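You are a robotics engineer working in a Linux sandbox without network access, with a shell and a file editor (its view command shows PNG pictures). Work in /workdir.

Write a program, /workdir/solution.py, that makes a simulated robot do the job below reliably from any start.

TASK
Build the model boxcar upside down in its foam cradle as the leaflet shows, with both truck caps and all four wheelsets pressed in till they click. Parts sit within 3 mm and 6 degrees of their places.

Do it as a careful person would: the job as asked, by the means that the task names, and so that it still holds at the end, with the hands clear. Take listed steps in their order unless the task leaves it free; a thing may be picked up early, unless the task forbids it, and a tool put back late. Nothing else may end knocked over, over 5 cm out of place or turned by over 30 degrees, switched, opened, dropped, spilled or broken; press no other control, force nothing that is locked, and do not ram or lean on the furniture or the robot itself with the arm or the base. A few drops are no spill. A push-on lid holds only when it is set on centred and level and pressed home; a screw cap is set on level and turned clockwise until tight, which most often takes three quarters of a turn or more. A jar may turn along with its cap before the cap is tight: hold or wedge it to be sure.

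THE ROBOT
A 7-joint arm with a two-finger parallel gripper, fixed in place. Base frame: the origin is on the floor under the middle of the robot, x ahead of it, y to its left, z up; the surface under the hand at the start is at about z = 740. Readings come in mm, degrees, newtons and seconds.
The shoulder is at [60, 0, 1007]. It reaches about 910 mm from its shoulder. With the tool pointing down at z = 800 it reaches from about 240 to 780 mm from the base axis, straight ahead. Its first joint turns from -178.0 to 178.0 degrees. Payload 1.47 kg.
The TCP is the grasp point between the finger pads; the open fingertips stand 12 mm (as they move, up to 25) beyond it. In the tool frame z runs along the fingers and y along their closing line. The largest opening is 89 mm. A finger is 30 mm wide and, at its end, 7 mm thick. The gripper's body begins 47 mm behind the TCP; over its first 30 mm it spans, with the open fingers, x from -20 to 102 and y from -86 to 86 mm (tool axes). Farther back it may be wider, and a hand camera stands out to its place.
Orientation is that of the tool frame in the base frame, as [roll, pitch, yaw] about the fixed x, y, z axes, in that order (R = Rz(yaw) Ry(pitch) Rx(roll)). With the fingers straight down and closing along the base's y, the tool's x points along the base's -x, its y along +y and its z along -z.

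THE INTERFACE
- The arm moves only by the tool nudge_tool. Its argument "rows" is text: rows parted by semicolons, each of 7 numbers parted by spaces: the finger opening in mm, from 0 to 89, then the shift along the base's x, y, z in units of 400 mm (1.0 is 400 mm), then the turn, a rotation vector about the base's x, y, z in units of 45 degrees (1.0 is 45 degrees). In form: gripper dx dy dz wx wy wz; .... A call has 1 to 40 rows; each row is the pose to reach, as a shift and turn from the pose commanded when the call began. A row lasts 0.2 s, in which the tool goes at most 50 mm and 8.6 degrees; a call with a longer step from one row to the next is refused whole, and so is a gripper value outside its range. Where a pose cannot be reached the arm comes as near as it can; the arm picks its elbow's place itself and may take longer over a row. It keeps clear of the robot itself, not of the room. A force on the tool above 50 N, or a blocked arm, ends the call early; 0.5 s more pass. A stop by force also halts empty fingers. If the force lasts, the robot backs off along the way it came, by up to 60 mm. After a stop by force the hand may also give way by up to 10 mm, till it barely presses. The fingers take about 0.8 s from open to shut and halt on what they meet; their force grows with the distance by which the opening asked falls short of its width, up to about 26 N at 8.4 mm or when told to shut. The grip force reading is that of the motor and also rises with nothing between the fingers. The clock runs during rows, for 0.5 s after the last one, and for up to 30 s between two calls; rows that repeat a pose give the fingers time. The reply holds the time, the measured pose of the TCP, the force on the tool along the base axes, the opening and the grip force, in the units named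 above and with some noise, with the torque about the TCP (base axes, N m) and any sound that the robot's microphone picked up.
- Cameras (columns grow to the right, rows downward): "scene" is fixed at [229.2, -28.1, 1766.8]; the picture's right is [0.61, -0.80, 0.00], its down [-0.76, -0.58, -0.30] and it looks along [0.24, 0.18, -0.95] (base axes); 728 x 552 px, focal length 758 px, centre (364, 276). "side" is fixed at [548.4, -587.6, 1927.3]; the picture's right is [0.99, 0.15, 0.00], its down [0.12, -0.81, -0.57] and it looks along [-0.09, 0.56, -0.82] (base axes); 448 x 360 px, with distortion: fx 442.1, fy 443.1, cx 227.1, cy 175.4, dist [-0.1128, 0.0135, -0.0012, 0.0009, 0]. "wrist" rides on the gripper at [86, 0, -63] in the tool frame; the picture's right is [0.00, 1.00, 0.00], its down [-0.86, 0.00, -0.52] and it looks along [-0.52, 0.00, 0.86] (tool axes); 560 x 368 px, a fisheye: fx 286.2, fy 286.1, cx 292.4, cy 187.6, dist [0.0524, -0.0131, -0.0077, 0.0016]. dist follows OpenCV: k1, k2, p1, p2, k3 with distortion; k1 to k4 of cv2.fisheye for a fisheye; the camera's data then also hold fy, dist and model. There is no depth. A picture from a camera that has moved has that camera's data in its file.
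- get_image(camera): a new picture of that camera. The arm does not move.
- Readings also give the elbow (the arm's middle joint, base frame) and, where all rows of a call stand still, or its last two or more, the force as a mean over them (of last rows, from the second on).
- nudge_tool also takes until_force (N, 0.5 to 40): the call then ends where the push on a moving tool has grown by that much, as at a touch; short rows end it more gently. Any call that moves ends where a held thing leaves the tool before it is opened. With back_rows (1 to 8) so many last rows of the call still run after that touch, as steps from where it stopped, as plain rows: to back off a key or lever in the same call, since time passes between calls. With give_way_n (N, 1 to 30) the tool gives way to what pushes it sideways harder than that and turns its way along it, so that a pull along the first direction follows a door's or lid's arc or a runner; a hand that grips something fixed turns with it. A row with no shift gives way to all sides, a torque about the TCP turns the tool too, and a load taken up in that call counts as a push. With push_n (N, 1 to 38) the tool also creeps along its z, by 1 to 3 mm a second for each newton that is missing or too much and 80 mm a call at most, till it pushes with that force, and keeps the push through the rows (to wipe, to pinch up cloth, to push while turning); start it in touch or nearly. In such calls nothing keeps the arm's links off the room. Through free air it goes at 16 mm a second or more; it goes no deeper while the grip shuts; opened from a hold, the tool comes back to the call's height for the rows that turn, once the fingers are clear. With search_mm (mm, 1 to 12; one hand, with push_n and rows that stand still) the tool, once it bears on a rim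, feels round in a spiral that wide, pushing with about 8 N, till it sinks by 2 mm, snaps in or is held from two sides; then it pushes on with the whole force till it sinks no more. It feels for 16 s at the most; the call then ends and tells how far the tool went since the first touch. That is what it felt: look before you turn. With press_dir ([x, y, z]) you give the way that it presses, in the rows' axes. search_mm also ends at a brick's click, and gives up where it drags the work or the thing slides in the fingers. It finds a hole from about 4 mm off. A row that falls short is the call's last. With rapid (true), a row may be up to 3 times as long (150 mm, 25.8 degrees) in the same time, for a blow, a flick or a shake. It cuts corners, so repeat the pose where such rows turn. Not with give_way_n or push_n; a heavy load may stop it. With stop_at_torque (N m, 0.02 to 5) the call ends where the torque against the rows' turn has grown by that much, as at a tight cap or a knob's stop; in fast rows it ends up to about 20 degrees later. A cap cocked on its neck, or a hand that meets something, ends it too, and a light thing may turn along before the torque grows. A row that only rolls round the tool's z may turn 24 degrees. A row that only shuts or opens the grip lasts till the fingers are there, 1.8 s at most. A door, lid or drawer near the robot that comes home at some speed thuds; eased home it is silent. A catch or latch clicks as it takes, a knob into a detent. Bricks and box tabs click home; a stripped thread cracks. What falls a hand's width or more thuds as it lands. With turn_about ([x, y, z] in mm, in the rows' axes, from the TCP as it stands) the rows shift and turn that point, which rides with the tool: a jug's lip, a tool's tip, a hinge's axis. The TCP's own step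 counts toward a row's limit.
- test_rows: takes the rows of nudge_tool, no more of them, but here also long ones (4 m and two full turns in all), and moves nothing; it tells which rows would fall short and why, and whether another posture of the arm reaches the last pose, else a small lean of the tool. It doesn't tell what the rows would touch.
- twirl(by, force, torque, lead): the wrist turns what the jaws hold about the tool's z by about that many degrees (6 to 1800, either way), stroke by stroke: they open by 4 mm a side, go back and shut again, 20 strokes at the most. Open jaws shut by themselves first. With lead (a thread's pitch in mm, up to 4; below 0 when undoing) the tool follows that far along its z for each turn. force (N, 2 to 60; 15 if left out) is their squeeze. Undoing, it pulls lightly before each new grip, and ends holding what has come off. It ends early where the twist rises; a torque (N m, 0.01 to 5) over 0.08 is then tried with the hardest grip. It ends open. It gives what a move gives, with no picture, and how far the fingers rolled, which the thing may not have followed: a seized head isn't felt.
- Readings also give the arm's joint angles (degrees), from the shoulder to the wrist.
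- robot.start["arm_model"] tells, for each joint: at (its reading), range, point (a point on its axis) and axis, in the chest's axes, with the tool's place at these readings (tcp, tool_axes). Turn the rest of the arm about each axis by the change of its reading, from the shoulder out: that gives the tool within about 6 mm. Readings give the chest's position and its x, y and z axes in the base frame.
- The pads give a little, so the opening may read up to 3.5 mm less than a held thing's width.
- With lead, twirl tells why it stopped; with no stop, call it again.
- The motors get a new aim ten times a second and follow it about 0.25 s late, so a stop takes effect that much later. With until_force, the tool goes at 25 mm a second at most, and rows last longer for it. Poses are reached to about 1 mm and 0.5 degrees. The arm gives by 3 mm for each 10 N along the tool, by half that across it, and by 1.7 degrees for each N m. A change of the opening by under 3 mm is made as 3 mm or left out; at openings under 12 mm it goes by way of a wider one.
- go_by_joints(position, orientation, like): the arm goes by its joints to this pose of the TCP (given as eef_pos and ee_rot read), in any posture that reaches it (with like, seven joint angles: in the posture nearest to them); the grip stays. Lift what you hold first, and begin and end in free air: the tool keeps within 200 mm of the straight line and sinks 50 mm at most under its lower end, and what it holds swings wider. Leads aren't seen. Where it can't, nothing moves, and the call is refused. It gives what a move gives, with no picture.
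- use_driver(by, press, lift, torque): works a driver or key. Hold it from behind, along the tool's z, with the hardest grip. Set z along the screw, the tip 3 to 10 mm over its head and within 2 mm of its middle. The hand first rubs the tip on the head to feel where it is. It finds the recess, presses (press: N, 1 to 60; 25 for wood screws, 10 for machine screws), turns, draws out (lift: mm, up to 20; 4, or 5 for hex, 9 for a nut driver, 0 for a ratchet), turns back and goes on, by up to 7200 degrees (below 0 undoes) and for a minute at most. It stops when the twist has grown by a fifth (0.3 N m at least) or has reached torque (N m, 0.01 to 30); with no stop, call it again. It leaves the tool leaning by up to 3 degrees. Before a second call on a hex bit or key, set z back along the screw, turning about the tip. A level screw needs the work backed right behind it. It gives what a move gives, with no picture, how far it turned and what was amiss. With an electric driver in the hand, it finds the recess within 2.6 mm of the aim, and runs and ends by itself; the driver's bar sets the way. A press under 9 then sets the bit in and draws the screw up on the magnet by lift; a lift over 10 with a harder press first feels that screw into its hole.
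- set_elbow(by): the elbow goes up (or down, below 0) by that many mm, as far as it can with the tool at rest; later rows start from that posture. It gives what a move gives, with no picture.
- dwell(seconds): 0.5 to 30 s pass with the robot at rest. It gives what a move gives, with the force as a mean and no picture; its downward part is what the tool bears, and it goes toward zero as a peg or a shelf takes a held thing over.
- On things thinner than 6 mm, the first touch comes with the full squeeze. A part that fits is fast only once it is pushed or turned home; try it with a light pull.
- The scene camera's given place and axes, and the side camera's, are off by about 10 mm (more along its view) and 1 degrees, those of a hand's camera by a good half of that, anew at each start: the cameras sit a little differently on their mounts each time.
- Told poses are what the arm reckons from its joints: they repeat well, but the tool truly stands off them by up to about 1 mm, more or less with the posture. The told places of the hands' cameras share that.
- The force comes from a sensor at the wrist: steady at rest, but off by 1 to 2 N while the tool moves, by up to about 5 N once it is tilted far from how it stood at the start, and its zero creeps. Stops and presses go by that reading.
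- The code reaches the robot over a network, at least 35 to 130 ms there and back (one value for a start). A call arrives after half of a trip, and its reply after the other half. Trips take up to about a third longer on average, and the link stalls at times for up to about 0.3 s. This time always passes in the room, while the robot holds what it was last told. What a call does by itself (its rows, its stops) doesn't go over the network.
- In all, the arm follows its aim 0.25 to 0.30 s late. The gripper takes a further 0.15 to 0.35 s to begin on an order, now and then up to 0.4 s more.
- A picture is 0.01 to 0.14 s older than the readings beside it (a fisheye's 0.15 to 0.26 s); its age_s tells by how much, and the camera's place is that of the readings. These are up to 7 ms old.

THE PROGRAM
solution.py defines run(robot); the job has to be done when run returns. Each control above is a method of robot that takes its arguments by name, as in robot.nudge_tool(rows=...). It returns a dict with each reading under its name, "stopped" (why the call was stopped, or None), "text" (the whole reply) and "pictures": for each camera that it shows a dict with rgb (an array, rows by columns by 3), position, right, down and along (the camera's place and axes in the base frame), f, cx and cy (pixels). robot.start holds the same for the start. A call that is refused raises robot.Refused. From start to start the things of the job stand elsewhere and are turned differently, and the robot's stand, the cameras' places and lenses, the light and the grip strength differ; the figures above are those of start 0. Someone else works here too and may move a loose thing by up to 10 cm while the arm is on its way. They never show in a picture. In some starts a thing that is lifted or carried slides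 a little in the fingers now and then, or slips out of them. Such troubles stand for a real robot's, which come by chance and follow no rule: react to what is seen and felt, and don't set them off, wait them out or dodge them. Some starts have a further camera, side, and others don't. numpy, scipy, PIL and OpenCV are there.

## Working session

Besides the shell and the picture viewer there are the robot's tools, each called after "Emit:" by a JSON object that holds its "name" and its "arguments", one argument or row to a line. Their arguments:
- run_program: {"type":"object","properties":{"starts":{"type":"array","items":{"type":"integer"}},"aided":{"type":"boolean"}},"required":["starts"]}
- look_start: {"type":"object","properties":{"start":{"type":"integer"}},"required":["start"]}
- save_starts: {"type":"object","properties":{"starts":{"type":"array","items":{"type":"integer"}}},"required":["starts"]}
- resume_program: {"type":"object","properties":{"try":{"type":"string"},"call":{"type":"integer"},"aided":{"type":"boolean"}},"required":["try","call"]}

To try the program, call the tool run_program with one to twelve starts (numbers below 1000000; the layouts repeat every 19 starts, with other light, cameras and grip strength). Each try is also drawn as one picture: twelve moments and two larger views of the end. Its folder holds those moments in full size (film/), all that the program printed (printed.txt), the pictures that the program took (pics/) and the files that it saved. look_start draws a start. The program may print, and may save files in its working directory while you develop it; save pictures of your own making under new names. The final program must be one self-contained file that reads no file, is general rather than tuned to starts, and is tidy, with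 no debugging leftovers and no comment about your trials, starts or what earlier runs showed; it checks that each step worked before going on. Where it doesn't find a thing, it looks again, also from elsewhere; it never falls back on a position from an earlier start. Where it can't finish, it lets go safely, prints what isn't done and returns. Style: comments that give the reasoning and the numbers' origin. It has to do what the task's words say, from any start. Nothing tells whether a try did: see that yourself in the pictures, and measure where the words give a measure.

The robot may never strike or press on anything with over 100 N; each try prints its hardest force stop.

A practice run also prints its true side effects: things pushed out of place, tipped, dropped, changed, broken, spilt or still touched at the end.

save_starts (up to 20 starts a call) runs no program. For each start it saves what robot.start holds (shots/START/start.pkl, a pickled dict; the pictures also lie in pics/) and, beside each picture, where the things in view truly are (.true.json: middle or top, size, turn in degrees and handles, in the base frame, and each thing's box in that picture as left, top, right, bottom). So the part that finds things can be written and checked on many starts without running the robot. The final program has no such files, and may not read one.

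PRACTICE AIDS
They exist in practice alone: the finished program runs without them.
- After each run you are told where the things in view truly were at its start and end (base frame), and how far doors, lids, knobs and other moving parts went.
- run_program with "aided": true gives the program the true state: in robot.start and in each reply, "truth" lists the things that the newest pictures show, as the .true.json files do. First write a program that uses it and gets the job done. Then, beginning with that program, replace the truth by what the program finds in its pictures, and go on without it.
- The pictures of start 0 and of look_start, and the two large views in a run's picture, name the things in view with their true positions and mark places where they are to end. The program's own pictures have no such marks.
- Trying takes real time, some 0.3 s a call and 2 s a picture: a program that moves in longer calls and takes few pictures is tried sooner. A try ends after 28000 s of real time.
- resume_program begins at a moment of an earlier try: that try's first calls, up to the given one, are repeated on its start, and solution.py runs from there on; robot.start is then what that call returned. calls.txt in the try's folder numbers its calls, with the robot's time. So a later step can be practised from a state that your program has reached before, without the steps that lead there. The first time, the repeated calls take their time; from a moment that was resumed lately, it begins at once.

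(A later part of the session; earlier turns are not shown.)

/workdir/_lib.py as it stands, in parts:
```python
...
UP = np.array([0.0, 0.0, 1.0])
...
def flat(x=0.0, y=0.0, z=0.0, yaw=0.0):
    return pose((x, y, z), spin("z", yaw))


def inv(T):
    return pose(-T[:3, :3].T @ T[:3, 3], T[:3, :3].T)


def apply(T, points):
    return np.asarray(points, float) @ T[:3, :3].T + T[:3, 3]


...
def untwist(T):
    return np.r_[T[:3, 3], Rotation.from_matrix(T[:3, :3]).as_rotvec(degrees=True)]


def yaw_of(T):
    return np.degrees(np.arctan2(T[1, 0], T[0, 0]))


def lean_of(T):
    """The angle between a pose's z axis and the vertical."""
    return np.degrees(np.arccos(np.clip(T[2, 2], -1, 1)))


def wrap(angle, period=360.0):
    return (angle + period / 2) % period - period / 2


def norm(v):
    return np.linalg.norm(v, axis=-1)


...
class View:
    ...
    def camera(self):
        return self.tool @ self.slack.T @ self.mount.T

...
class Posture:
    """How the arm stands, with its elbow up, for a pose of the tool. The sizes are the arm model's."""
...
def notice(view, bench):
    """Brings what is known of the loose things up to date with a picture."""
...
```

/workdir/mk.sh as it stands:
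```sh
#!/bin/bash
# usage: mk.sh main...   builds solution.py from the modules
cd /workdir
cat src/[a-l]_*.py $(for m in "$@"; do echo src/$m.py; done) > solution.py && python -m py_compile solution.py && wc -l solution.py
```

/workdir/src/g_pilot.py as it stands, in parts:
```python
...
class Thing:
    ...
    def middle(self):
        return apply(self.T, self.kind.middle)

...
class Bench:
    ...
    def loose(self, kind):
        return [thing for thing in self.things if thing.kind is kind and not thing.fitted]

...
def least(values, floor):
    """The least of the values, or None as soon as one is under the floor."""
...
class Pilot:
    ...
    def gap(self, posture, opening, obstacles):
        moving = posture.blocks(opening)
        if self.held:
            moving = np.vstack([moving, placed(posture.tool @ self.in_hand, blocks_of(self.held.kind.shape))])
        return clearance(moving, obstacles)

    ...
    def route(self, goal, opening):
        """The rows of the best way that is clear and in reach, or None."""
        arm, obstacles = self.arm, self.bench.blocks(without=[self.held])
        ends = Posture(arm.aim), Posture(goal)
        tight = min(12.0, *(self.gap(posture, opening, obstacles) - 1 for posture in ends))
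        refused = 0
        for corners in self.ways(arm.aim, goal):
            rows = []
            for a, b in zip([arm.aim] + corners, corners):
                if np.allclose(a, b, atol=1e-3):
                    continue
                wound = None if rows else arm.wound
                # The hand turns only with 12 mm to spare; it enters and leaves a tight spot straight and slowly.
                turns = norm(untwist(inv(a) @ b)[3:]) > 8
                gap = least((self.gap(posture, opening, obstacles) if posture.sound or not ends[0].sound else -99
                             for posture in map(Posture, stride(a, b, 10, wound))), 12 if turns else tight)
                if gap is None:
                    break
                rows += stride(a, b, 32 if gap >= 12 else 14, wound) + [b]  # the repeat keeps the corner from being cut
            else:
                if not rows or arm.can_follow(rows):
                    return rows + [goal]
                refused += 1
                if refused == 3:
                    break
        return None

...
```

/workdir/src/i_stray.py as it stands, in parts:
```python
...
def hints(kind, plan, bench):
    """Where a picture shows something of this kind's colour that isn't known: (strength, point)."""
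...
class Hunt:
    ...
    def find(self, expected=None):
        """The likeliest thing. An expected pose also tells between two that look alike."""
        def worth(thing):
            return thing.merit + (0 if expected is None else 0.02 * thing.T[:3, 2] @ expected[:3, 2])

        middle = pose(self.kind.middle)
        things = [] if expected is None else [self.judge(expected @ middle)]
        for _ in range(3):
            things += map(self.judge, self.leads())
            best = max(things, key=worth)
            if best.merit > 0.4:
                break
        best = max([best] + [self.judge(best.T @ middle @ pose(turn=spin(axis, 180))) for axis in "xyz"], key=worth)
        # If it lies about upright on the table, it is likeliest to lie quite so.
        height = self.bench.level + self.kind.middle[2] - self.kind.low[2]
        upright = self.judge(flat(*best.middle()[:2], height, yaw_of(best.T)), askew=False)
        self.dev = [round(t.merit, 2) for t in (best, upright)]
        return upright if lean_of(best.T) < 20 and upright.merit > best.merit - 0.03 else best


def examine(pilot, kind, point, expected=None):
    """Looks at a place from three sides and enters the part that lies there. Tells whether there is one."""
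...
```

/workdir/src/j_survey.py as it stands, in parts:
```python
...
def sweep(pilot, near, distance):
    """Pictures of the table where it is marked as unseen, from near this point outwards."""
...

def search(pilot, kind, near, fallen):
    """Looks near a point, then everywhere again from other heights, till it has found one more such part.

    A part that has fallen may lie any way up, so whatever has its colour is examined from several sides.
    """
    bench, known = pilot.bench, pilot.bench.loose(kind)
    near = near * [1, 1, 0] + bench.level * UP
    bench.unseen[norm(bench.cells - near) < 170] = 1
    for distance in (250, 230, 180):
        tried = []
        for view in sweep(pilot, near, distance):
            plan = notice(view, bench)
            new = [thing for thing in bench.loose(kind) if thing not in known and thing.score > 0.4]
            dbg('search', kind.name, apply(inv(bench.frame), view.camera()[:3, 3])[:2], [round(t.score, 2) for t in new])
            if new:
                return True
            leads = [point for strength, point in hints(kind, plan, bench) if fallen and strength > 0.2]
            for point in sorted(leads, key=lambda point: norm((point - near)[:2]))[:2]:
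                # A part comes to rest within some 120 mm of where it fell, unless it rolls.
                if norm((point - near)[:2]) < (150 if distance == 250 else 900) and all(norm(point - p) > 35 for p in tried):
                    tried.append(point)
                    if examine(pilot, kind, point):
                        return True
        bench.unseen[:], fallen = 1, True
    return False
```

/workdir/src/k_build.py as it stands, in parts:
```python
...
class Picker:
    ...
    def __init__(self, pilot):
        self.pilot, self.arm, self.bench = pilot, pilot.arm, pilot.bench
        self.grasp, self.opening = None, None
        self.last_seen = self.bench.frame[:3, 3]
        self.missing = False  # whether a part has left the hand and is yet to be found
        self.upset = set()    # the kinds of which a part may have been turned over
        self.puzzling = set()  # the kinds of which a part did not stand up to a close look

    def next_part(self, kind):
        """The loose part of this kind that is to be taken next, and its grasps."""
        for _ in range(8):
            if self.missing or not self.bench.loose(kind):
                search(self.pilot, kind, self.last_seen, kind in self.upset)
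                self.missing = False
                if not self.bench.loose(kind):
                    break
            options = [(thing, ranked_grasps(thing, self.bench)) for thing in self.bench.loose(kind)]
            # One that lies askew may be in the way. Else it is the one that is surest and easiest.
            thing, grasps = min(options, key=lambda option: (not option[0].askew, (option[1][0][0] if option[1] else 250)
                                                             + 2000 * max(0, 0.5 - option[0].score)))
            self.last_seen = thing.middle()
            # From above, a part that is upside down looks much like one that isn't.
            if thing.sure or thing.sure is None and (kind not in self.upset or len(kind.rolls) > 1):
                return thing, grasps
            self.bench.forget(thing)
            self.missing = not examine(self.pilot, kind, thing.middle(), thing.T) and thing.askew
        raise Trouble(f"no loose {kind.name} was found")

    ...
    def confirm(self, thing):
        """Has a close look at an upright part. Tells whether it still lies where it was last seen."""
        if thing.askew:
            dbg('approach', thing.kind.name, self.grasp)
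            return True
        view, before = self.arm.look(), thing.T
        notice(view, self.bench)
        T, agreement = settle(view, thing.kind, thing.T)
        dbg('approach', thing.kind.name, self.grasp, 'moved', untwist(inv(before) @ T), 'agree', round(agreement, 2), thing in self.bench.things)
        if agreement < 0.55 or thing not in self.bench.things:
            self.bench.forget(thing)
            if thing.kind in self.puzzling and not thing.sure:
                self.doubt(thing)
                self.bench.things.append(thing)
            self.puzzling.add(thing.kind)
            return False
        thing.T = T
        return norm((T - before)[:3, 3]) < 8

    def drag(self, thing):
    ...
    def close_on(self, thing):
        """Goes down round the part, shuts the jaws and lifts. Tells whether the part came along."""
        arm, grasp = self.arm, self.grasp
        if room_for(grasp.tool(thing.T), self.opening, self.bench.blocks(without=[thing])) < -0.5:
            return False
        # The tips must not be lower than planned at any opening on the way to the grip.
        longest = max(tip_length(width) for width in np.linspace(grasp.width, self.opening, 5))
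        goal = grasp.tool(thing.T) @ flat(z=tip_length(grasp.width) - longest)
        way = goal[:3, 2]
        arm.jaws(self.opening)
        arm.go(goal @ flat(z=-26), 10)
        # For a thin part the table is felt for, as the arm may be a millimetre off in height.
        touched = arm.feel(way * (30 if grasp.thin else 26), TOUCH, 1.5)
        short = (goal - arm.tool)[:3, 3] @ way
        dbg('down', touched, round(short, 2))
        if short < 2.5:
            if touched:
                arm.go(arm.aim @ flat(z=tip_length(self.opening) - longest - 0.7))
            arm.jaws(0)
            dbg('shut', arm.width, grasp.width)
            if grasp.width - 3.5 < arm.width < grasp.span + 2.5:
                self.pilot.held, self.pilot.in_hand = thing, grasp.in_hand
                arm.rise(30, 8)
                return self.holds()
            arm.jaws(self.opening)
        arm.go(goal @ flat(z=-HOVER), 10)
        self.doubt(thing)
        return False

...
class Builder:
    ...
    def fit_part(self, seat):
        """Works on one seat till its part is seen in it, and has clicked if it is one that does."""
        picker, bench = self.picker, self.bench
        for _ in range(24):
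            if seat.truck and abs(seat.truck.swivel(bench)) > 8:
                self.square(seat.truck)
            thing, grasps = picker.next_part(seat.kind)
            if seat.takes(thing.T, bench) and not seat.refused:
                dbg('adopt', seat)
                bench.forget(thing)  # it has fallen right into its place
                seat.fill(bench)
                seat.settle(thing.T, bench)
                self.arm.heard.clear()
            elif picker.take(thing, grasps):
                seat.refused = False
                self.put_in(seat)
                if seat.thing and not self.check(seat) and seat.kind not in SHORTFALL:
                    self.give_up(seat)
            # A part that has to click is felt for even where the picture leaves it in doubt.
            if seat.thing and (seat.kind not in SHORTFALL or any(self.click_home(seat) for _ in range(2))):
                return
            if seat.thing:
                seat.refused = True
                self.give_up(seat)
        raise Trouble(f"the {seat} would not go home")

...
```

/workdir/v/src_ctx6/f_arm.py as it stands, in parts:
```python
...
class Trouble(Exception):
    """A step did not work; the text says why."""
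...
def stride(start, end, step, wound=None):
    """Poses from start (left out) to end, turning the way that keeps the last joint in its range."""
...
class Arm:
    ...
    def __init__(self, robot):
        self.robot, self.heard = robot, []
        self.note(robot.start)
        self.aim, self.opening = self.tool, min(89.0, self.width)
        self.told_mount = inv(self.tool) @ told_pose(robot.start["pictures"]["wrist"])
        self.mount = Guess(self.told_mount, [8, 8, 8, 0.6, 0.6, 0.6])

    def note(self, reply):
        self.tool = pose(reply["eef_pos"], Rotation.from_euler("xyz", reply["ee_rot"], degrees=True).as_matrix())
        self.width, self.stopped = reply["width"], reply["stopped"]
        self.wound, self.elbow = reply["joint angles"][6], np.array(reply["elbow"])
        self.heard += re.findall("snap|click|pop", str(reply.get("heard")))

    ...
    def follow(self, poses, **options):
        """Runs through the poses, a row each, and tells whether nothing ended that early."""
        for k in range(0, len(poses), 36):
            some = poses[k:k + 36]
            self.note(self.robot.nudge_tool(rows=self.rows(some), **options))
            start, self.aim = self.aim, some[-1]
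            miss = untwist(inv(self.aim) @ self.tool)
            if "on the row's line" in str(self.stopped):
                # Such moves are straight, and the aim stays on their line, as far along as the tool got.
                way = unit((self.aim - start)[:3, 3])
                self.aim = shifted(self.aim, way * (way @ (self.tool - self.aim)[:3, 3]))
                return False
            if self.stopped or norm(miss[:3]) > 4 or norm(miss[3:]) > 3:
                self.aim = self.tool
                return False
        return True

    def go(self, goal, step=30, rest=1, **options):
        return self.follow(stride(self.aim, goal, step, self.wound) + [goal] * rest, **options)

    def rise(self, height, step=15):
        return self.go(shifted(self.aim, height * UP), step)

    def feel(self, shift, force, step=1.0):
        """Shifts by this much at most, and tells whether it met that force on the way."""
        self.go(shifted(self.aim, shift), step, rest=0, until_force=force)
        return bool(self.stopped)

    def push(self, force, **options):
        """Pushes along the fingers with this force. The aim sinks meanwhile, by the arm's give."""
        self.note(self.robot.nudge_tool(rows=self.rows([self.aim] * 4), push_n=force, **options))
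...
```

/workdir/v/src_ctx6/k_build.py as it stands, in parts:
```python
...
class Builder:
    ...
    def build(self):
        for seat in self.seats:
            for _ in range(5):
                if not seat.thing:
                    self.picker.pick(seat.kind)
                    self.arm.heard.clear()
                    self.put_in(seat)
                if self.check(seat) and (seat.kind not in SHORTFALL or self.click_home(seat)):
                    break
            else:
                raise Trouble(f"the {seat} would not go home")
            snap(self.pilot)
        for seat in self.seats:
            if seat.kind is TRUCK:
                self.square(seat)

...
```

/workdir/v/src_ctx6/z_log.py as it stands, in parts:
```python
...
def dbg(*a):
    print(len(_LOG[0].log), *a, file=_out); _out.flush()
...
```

View /workdir/v/a.png

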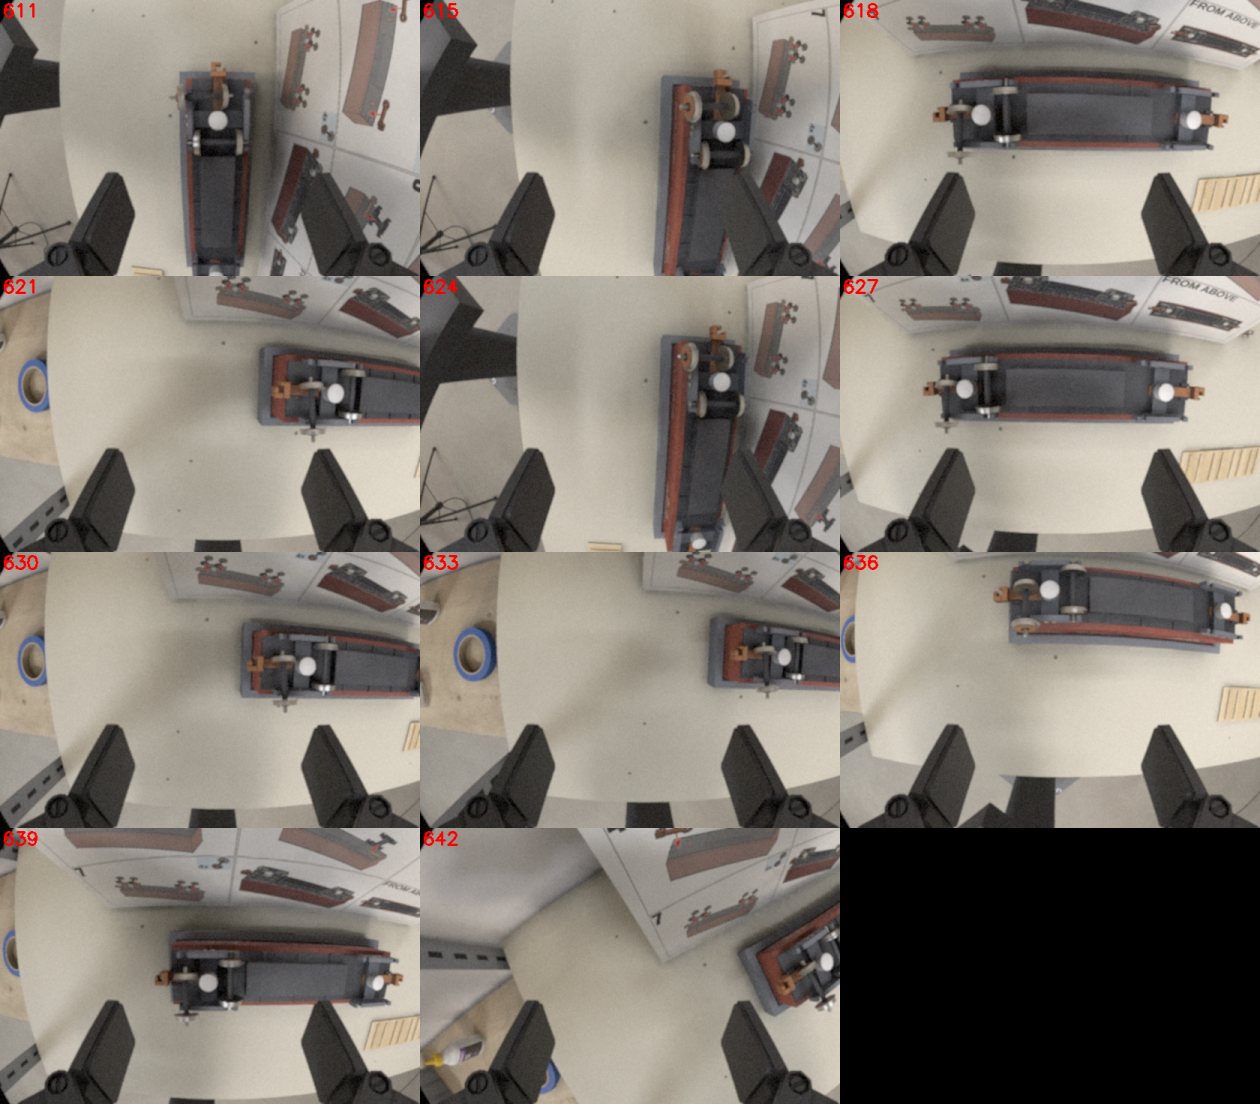

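```bash
cd /workdir && cp -r src v/src_ctx7 && python - <<'E'
import re
def sub(f,a,b,n=1):
    s=open(f).read(); assert s.count(a)>=1,(f,a); open(f,'w').write(s.replace(a,b,n))
# --- routes: the goal has to be clear; a bad start is only left
sub('src/g_pilot.py','''        ends = Posture(arm.aim), Posture(goal)
        tight = min(12.0, *(self.gap(posture, opening, obstacles) - 1 for posture in ends))
        refused = 0
''','''        start = Posture(arm.aim)
        first, last = (self.gap(posture, opening, obstacles) for posture in (start, Posture(goal)))
        if last < 0:
            return None

        def gap_at(T):
            """A start that seems to be within something is forgiven, but less so with each millimetre from it."""
            posture, forgiven = Posture(T), max(0.0, -first - norm((T - arm.aim)[:3, 3]) / 5)
            return self.gap(posture, opening, obstacles) + forgiven if posture.sound or not start.sound else -np.inf

        tight, refused = min(12.0, max(0.0, first) - 1, last - 1), 0
''')
sub('src/g_pilot.py','''                gap = least((self.gap(posture, opening, obstacles) if posture.sound or not ends[0].sound else -99
                             for posture in map(Posture, stride(a, b, 10, wound))), 12 if turns else tight)
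''','''                gap = least(map(gap_at, stride(a, b, 10, wound)), 12 if turns else tight)
''')
# --- a knock: back out the way it came
sub('src/f_arm.py','''        self.robot, self.heard = robot, []
''','''        self.robot, self.heard, self.knocks = robot, [], 0
''')
sub('src/f_arm.py','''            if self.stopped or norm(miss[:3]) > 4 or norm(miss[3:]) > 3:
                self.aim = self.tool
                return False
        return True
''','''            if self.stopped or norm(miss[:3]) > 4 or norm(miss[3:]) > 3:
                self.aim = self.tool
                if re.search("blocked|passed its limit", str(self.stopped)):
                    self.back_out([start] + some)
                return False
        return True

    def back_out(self, way):
        """After a knock, goes back a little along the way it came, which is known to be free."""
        reached = np.argmin([norm(untwist(inv(T) @ self.tool) * [1, 1, 1, 4, 4, 4]) for T in way])
        rows = []
        for T in way[max(0, reached - 2):max(1, reached)][::-1]:
            rows += stride(rows[-1] if rows else self.aim, T, 15)
        self.note(self.robot.nudge_tool(rows=self.rows(rows)))
        self.aim, self.knocks = self.tool, self.knocks + 1
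        if self.knocks == 3:
            raise Trouble("the arm keeps meeting something that it hasn't seen")
''')
# --- a close look must not turn the hand
sub('src/k_build.py','''        thing.T = T
        return norm((T - before)[:3, 3]) < 8
''','''        # Of the headings that look alike, it keeps the one that the hand has been turned for.
        turn = yaw_of(T) - yaw_of(before)
        least_turn = wrap(turn, thing.kind.period) if thing.kind.period else 0
        thing.T = T @ flat(yaw=least_turn - turn)
        return norm((T - before)[:3, 3]) < 8 and abs(least_turn) < 12
''')
sub('src/k_build.py','''        arm.go(goal @ flat(z=-26), 10)
''','''        if not arm.go(goal @ flat(z=-26), 10):
            return False
''')
# --- bounded search
s=open('src/j_survey.py').read()
i=s.index('def search(')
s=s[:i]+'''def search(pilot, kind, near, fallen):
    """Looks near a point, then everywhere again from other heights, till it has found one more such part.

    A part that has fallen may lie any way up, so what has its colour is examined from several sides.
    """
    bench, known = pilot.bench, pilot.bench.loose(kind)
    near = near * [1, 1, 0] + bench.level * UP
    bench.unseen[norm(bench.cells - near) < 170] = 1
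    leads, tried = [], []
    for distance, examinations in ((250, 2 * fallen), (230, 4), (180, 3)):
        for view in sweep(pilot, near, distance):
            plan = notice(view, bench)
            new = [thing for thing in bench.loose(kind) if thing not in known and thing.score > 0.45]
            dbg('search', kind.name, apply(inv(bench.frame), view.camera()[:3, 3])[:2], [round(t.score, 2) for t in new])
            if new:
                return True
            # Most parts come to rest within some 120 mm of where they fell.
            leads += [(strength / (1 + (norm((point - near)[:2]) / 150) ** 2), point)
                      for strength, point in hints(kind, plan, bench) if strength > 0.2]
        for _ in range(examinations):
            leads = [(strength, point) for strength, point in leads if all(norm(point - other) > 35 for other in tried)]
            if leads:
                tried.append(max(leads, key=lambda lead: lead[0])[1])
                if examine(pilot, kind, tried[-1]):
                    return True
        bench.unseen[:] = 1
    return False

'''
open('src/j_survey.py','w').write(s)
sub('src/k_build.py','''        for _ in range(8):
            if self.missing or not self.bench.loose(kind):
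                search(self.pilot, kind, self.last_seen, kind in self.upset)
                self.missing = False
                if not self.bench.loose(kind):
                    break
''','''        for _ in range(5):
            if self.missing or not self.bench.loose(kind):
                self.in_vain += not search(self.pilot, kind, self.last_seen, kind in self.upset)
                self.missing = False
                if not self.bench.loose(kind) or self.in_vain > 2:
                    break
''')
sub('src/k_build.py','''        self.upset = set()    # the kinds''','''        self.in_vain = 0      # how many searches have found nothing
        self.upset = set()    # the kinds''')
sub('src/k_build.py','for _ in range(24):','for _ in range(18):')
sub('src/i_stray.py','''        return upright if lean_of(best.T) < 20 and upright.merit > best.merit - 0.03 else best
''','''        alike = lean_of(best.T) < 5 and norm(best.middle() - upright.middle()) < 3
        return upright if alike or lean_of(best.T) < 20 and upright.merit > best.merit - 0.03 else best
''')
E
./mk.sh y0 z_log; cat t_stray.py; cat src/c_parts.py | sed -n 1,120p
```

```text
2422 solution.py
from drops import *
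import time
D=drops(*sys.argv[3:]); ims=[]; wrong=int(sys.argv[2])
for i in (eval(sys.argv[1]) or range(len(D))):
    d=D[i]; b=d['bench']; t=d['truth']; t0=time.time(); k=d['kind']; c=np.array(t['centre'])
    old=list(b.things); notice(d['views'][0],b); E=None
    for x in b.things[:]:
        if x not in old and norm(x.middle()-c)<20: b.forget(x); E=x.T if x.kind is k else E
    if wrong: k=KINDS[(KINDS.index(k)+1+i%5)%6]; E=None
    h=Hunt(k,c+RANDOM.normal(0,7,3),d['views'][-3:],b); th=h.find(E)
    print(i,k.name[-7:],'%.0fs'%(time.time()-t0),[float(x) for x in h.dev],'askew' if th.askew else 'flat','agree %.2f'%th.score,'err',(th.middle()-t['centre']).round(),'tilt',round(lean_of(th.T)),t['tilt'],'yaw',round(wrap(yaw_of(th.T)-t['yaw'],k.period or 1)),flush=True)
    v=d['views'][-3]; im=draw([Sighting(v,k.shape,Guess(th.T,np.ones(6)))],3,margin=20); im=cv2.resize(im,(200,200),interpolation=cv2.INTER_AREA) if im.size else np.zeros((200,200,3),'uint8'); cv2.putText(im,str(i),(3,18),0,.6,(0,0,255),2); ims.append(im)
cv2.imwrite('v/a%d.png'%wrong,sheet(ims,8))
# ---------------------------------------------------------------- the kit
# All sizes are in mm and were measured by fitting these shapes to close-up pictures. A part's
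# frame has z up as the part is to be fitted, with the origin on its underside (a wheelset: its axle).

POST, PIN = 80.0, 30.0      # the tall posts and the short pins, from the body's middle
POST_HEIGHT = 19.0
BODY_HEIGHT = 64.0          # the body's upper face over the table
PLATE, RING, BOLSTER = 3.7, 3.3, 5.0  # thicknesses of what is stacked on a post
SLOT, AXLE = 18.0, 11.0     # a seated axle, in its truck's frame
SIDES = (-1, 1)
RANDOM = np.random.default_rng(0)


def mirrored(half):
    return half + [(-a, b) for a, b in half[::-1]]


BODY = Shape([box(-114, 114, -28, 28, -36, 0)]
             + [Solid([(s * POST, 0, 3.5)], 2, 0, POST_HEIGHT - 0.4) for s in SIDES]
             + [Solid([(s * PIN, 0, 2.5)], 2, 0, 5) for s in SIDES],
             spacing=1.5, blanks=[box(-122, 122, -36, 36, -BODY_HEIGHT, -35.99)])

SIDE_FRAME = mirrored([(12.2, 0), (25, 5), (24.5, 16), (21.2, 16), (20.1, 14.4), (20.1, 9.7),
                       (16.1, 9.7), (16.1, 14.4), (15, 16)])

KNUCKLE = [(34.4, -6), (41.5, -6), (41.5, -3.7), (39.2, -3.7), (39.2, 2.1), (43.3, 2.1), (43.3, -1.9),
           (46, -1.9), (46, 6), (34.4, 6)]


class Grip:
    """A place on a part where the pads can take it: the hand's turns there, and the part's width.

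    The fingertips go down to the point's z, or to the floor at the lowest; the faces reach up to top.
    An exact grip allows of no tilt and no shift.
    """

    def __init__(self, point, floor, top, width, turns=(0, 180), exact=False):
        self.point, self.floor, self.top, self.width = np.array(point, float), floor, top, width
        self.turns, self.exact = turns, exact


class Kind:
    """A kind of part: how many there are, its shape, its period of symmetry about z, its grips.

    It is fitted with the first of these grips. The rolls are the turns about y that leave it as it was.
    """

    def __init__(self, name, count, shape, period, grips, rolls=(0,)):
        self.name, self.count, self.shape, self.period, self.grips = name, count, shape, period, grips
        self.low, self.high = shape.corners.min(0), shape.corners.max(0)
        self.middle = (self.low + self.high) / 2
        self.rolls = np.array([pose(self.middle, spin("y", roll)) @ pose(-self.middle) for roll in rolls])

    def bulk(self):
        return np.prod((self.high - self.low)[:2])

    def righted(self, T):
        """Of the poses that look the same as this one, the most upright."""
        return min(T @ self.rolls, key=lean_of)

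    def skin(self):
        return np.vstack([solid.walls(1.5) for solid in self.shape.solids])

    def hull(self):
        """The centre of mass, and the normals of the convex hull's faces over their distances from it."""
        points = RANDOM.uniform(self.low, self.high, (20000, 3))
        centre = points[np.any([solid.contains(points) for solid in self.shape.solids], axis=0)].mean(0)
        faces = ConvexHull(self.shape.corners - centre).equations
        return centre, faces[:, :3] / -faces[:, 3:]

    def rest(self, down):
        """Which of its directions ends up down, if it is let go with this one down.

        It tips onto the face that lies under its centre of mass, again and again.
        """
        faces = self.hull[1]
        for _ in range(6):
            down = faces[(down @ faces.T).argmax(-1)]
        return unit(down)


WEIGHT = Kind(
    "steel weight", 1,
    Shape([Solid([oblong(43, 11), (PIN, 0, 3), (-PIN, 0, 3)], 2, 0, 9)]), 180,
    [Grip((x, 0, 2), 0.5, 9, 22) for x in (0, -25, 25)], rolls=(0, 180))
UNDERFRAME = Kind(
    "underframe", 1,
    Shape([Solid([oblong(113.7, 23), (POST, 0, 4), (-POST, 0, 4)], 2, 0, PLATE), box(-48.2, 48.2, -15, 15, PLATE, 13)]
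          + [box(a * 104.7, a * 113.7, b * 4.6, b * 7.5, PLATE, 7) for a in SIDES for b in SIDES], spacing=1.5), 180,
    [Grip((x, 0, 6), 4.3, 13, 30) for x in (0, -28, 28)])
COUPLER = Kind(
    "coupler", 2,
    Shape([Solid([(0, 0, 8.5), (0, 0, 3.9)], 2, 0, RING), box(7, 34.4, -4, 4, 0, RING),
           Solid([KNUCKLE], 2, 0, 10)], spacing=0.8), 360,
    # The knuckle is three times as tall as the ring. The pads end just short of the underframe's ribs.
    [Grip((50.5, 0, 0.8), 0.5, 10, 12, (180,), exact=True), Grip((38, 0, 1), 0.5, 10, 12),
     Grip((0, 0, 0.5), 0.5, RING, 17), Grip((18.75, 0, 0.5), 0.5, RING, 54.5, (90, 270))])
TRUCK = Kind(
    "truck frame", 2,
    Shape([Solid([oblong(7, 20), (0, 0, 4)], 2, 0, BOLSTER)]
          + [Solid([SIDE_FRAME], 1, s * 20, s * 24) for s in SIDES], spacing=0.8), 180,
    [Grip((0, 0, 5), 0.5, 16, 48), Grip((0, 0, 0.8), 0.5, BOLSTER, 14, (90, 270))]
    + [Grip((0, s * 22, 7), 6, 16, 4) for s in SIDES])
CAP = Kind(
    "truck cap", 2,
    Shape([Solid([(0, 0, 7), (0, 0, 3.7)], 2, 0, 10.7)], spacing=0.8, blanks=[Solid([(0, 0, 5)], 2, 7, 10.7)]), 0,
    [Grip((0, 0, 3), 0.5, 10.7, 14, range(0, 360, 15))])
WHEELSET = Kind(
    "wheelset", 4,
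    Shape([Solid([(0, 0, 2.25)], 1, -14.75, 14.75, marked_ends=True)]
          + [Solid([(0, 0, radius)], 1, s * a, s * b) for s in SIDES
             for radius, a, b in ((10.5, 14.75, 15.75), (9.5, 15.75, 18.7), (1.4, 18.7, 25))], spacing=0.8), 180,
    [Grip((0, 0, 3.3), 3.3, 9.5, 37.4)] + [Grip((0, s * 8, -7), -10, 1, 21, (90, 270)) for s in SIDES],
    rolls=range(0, 360, 2))
HOLDER = Kind("wheelset holder", 1, Shape([box(-88, 88, -26, 26, 0, 7)], spacing=2), 180, [])
KINDS = (UNDERFRAME, TRUCK, WEIGHT, COUPLER, WHEELSET, CAP, HOLDER)
```

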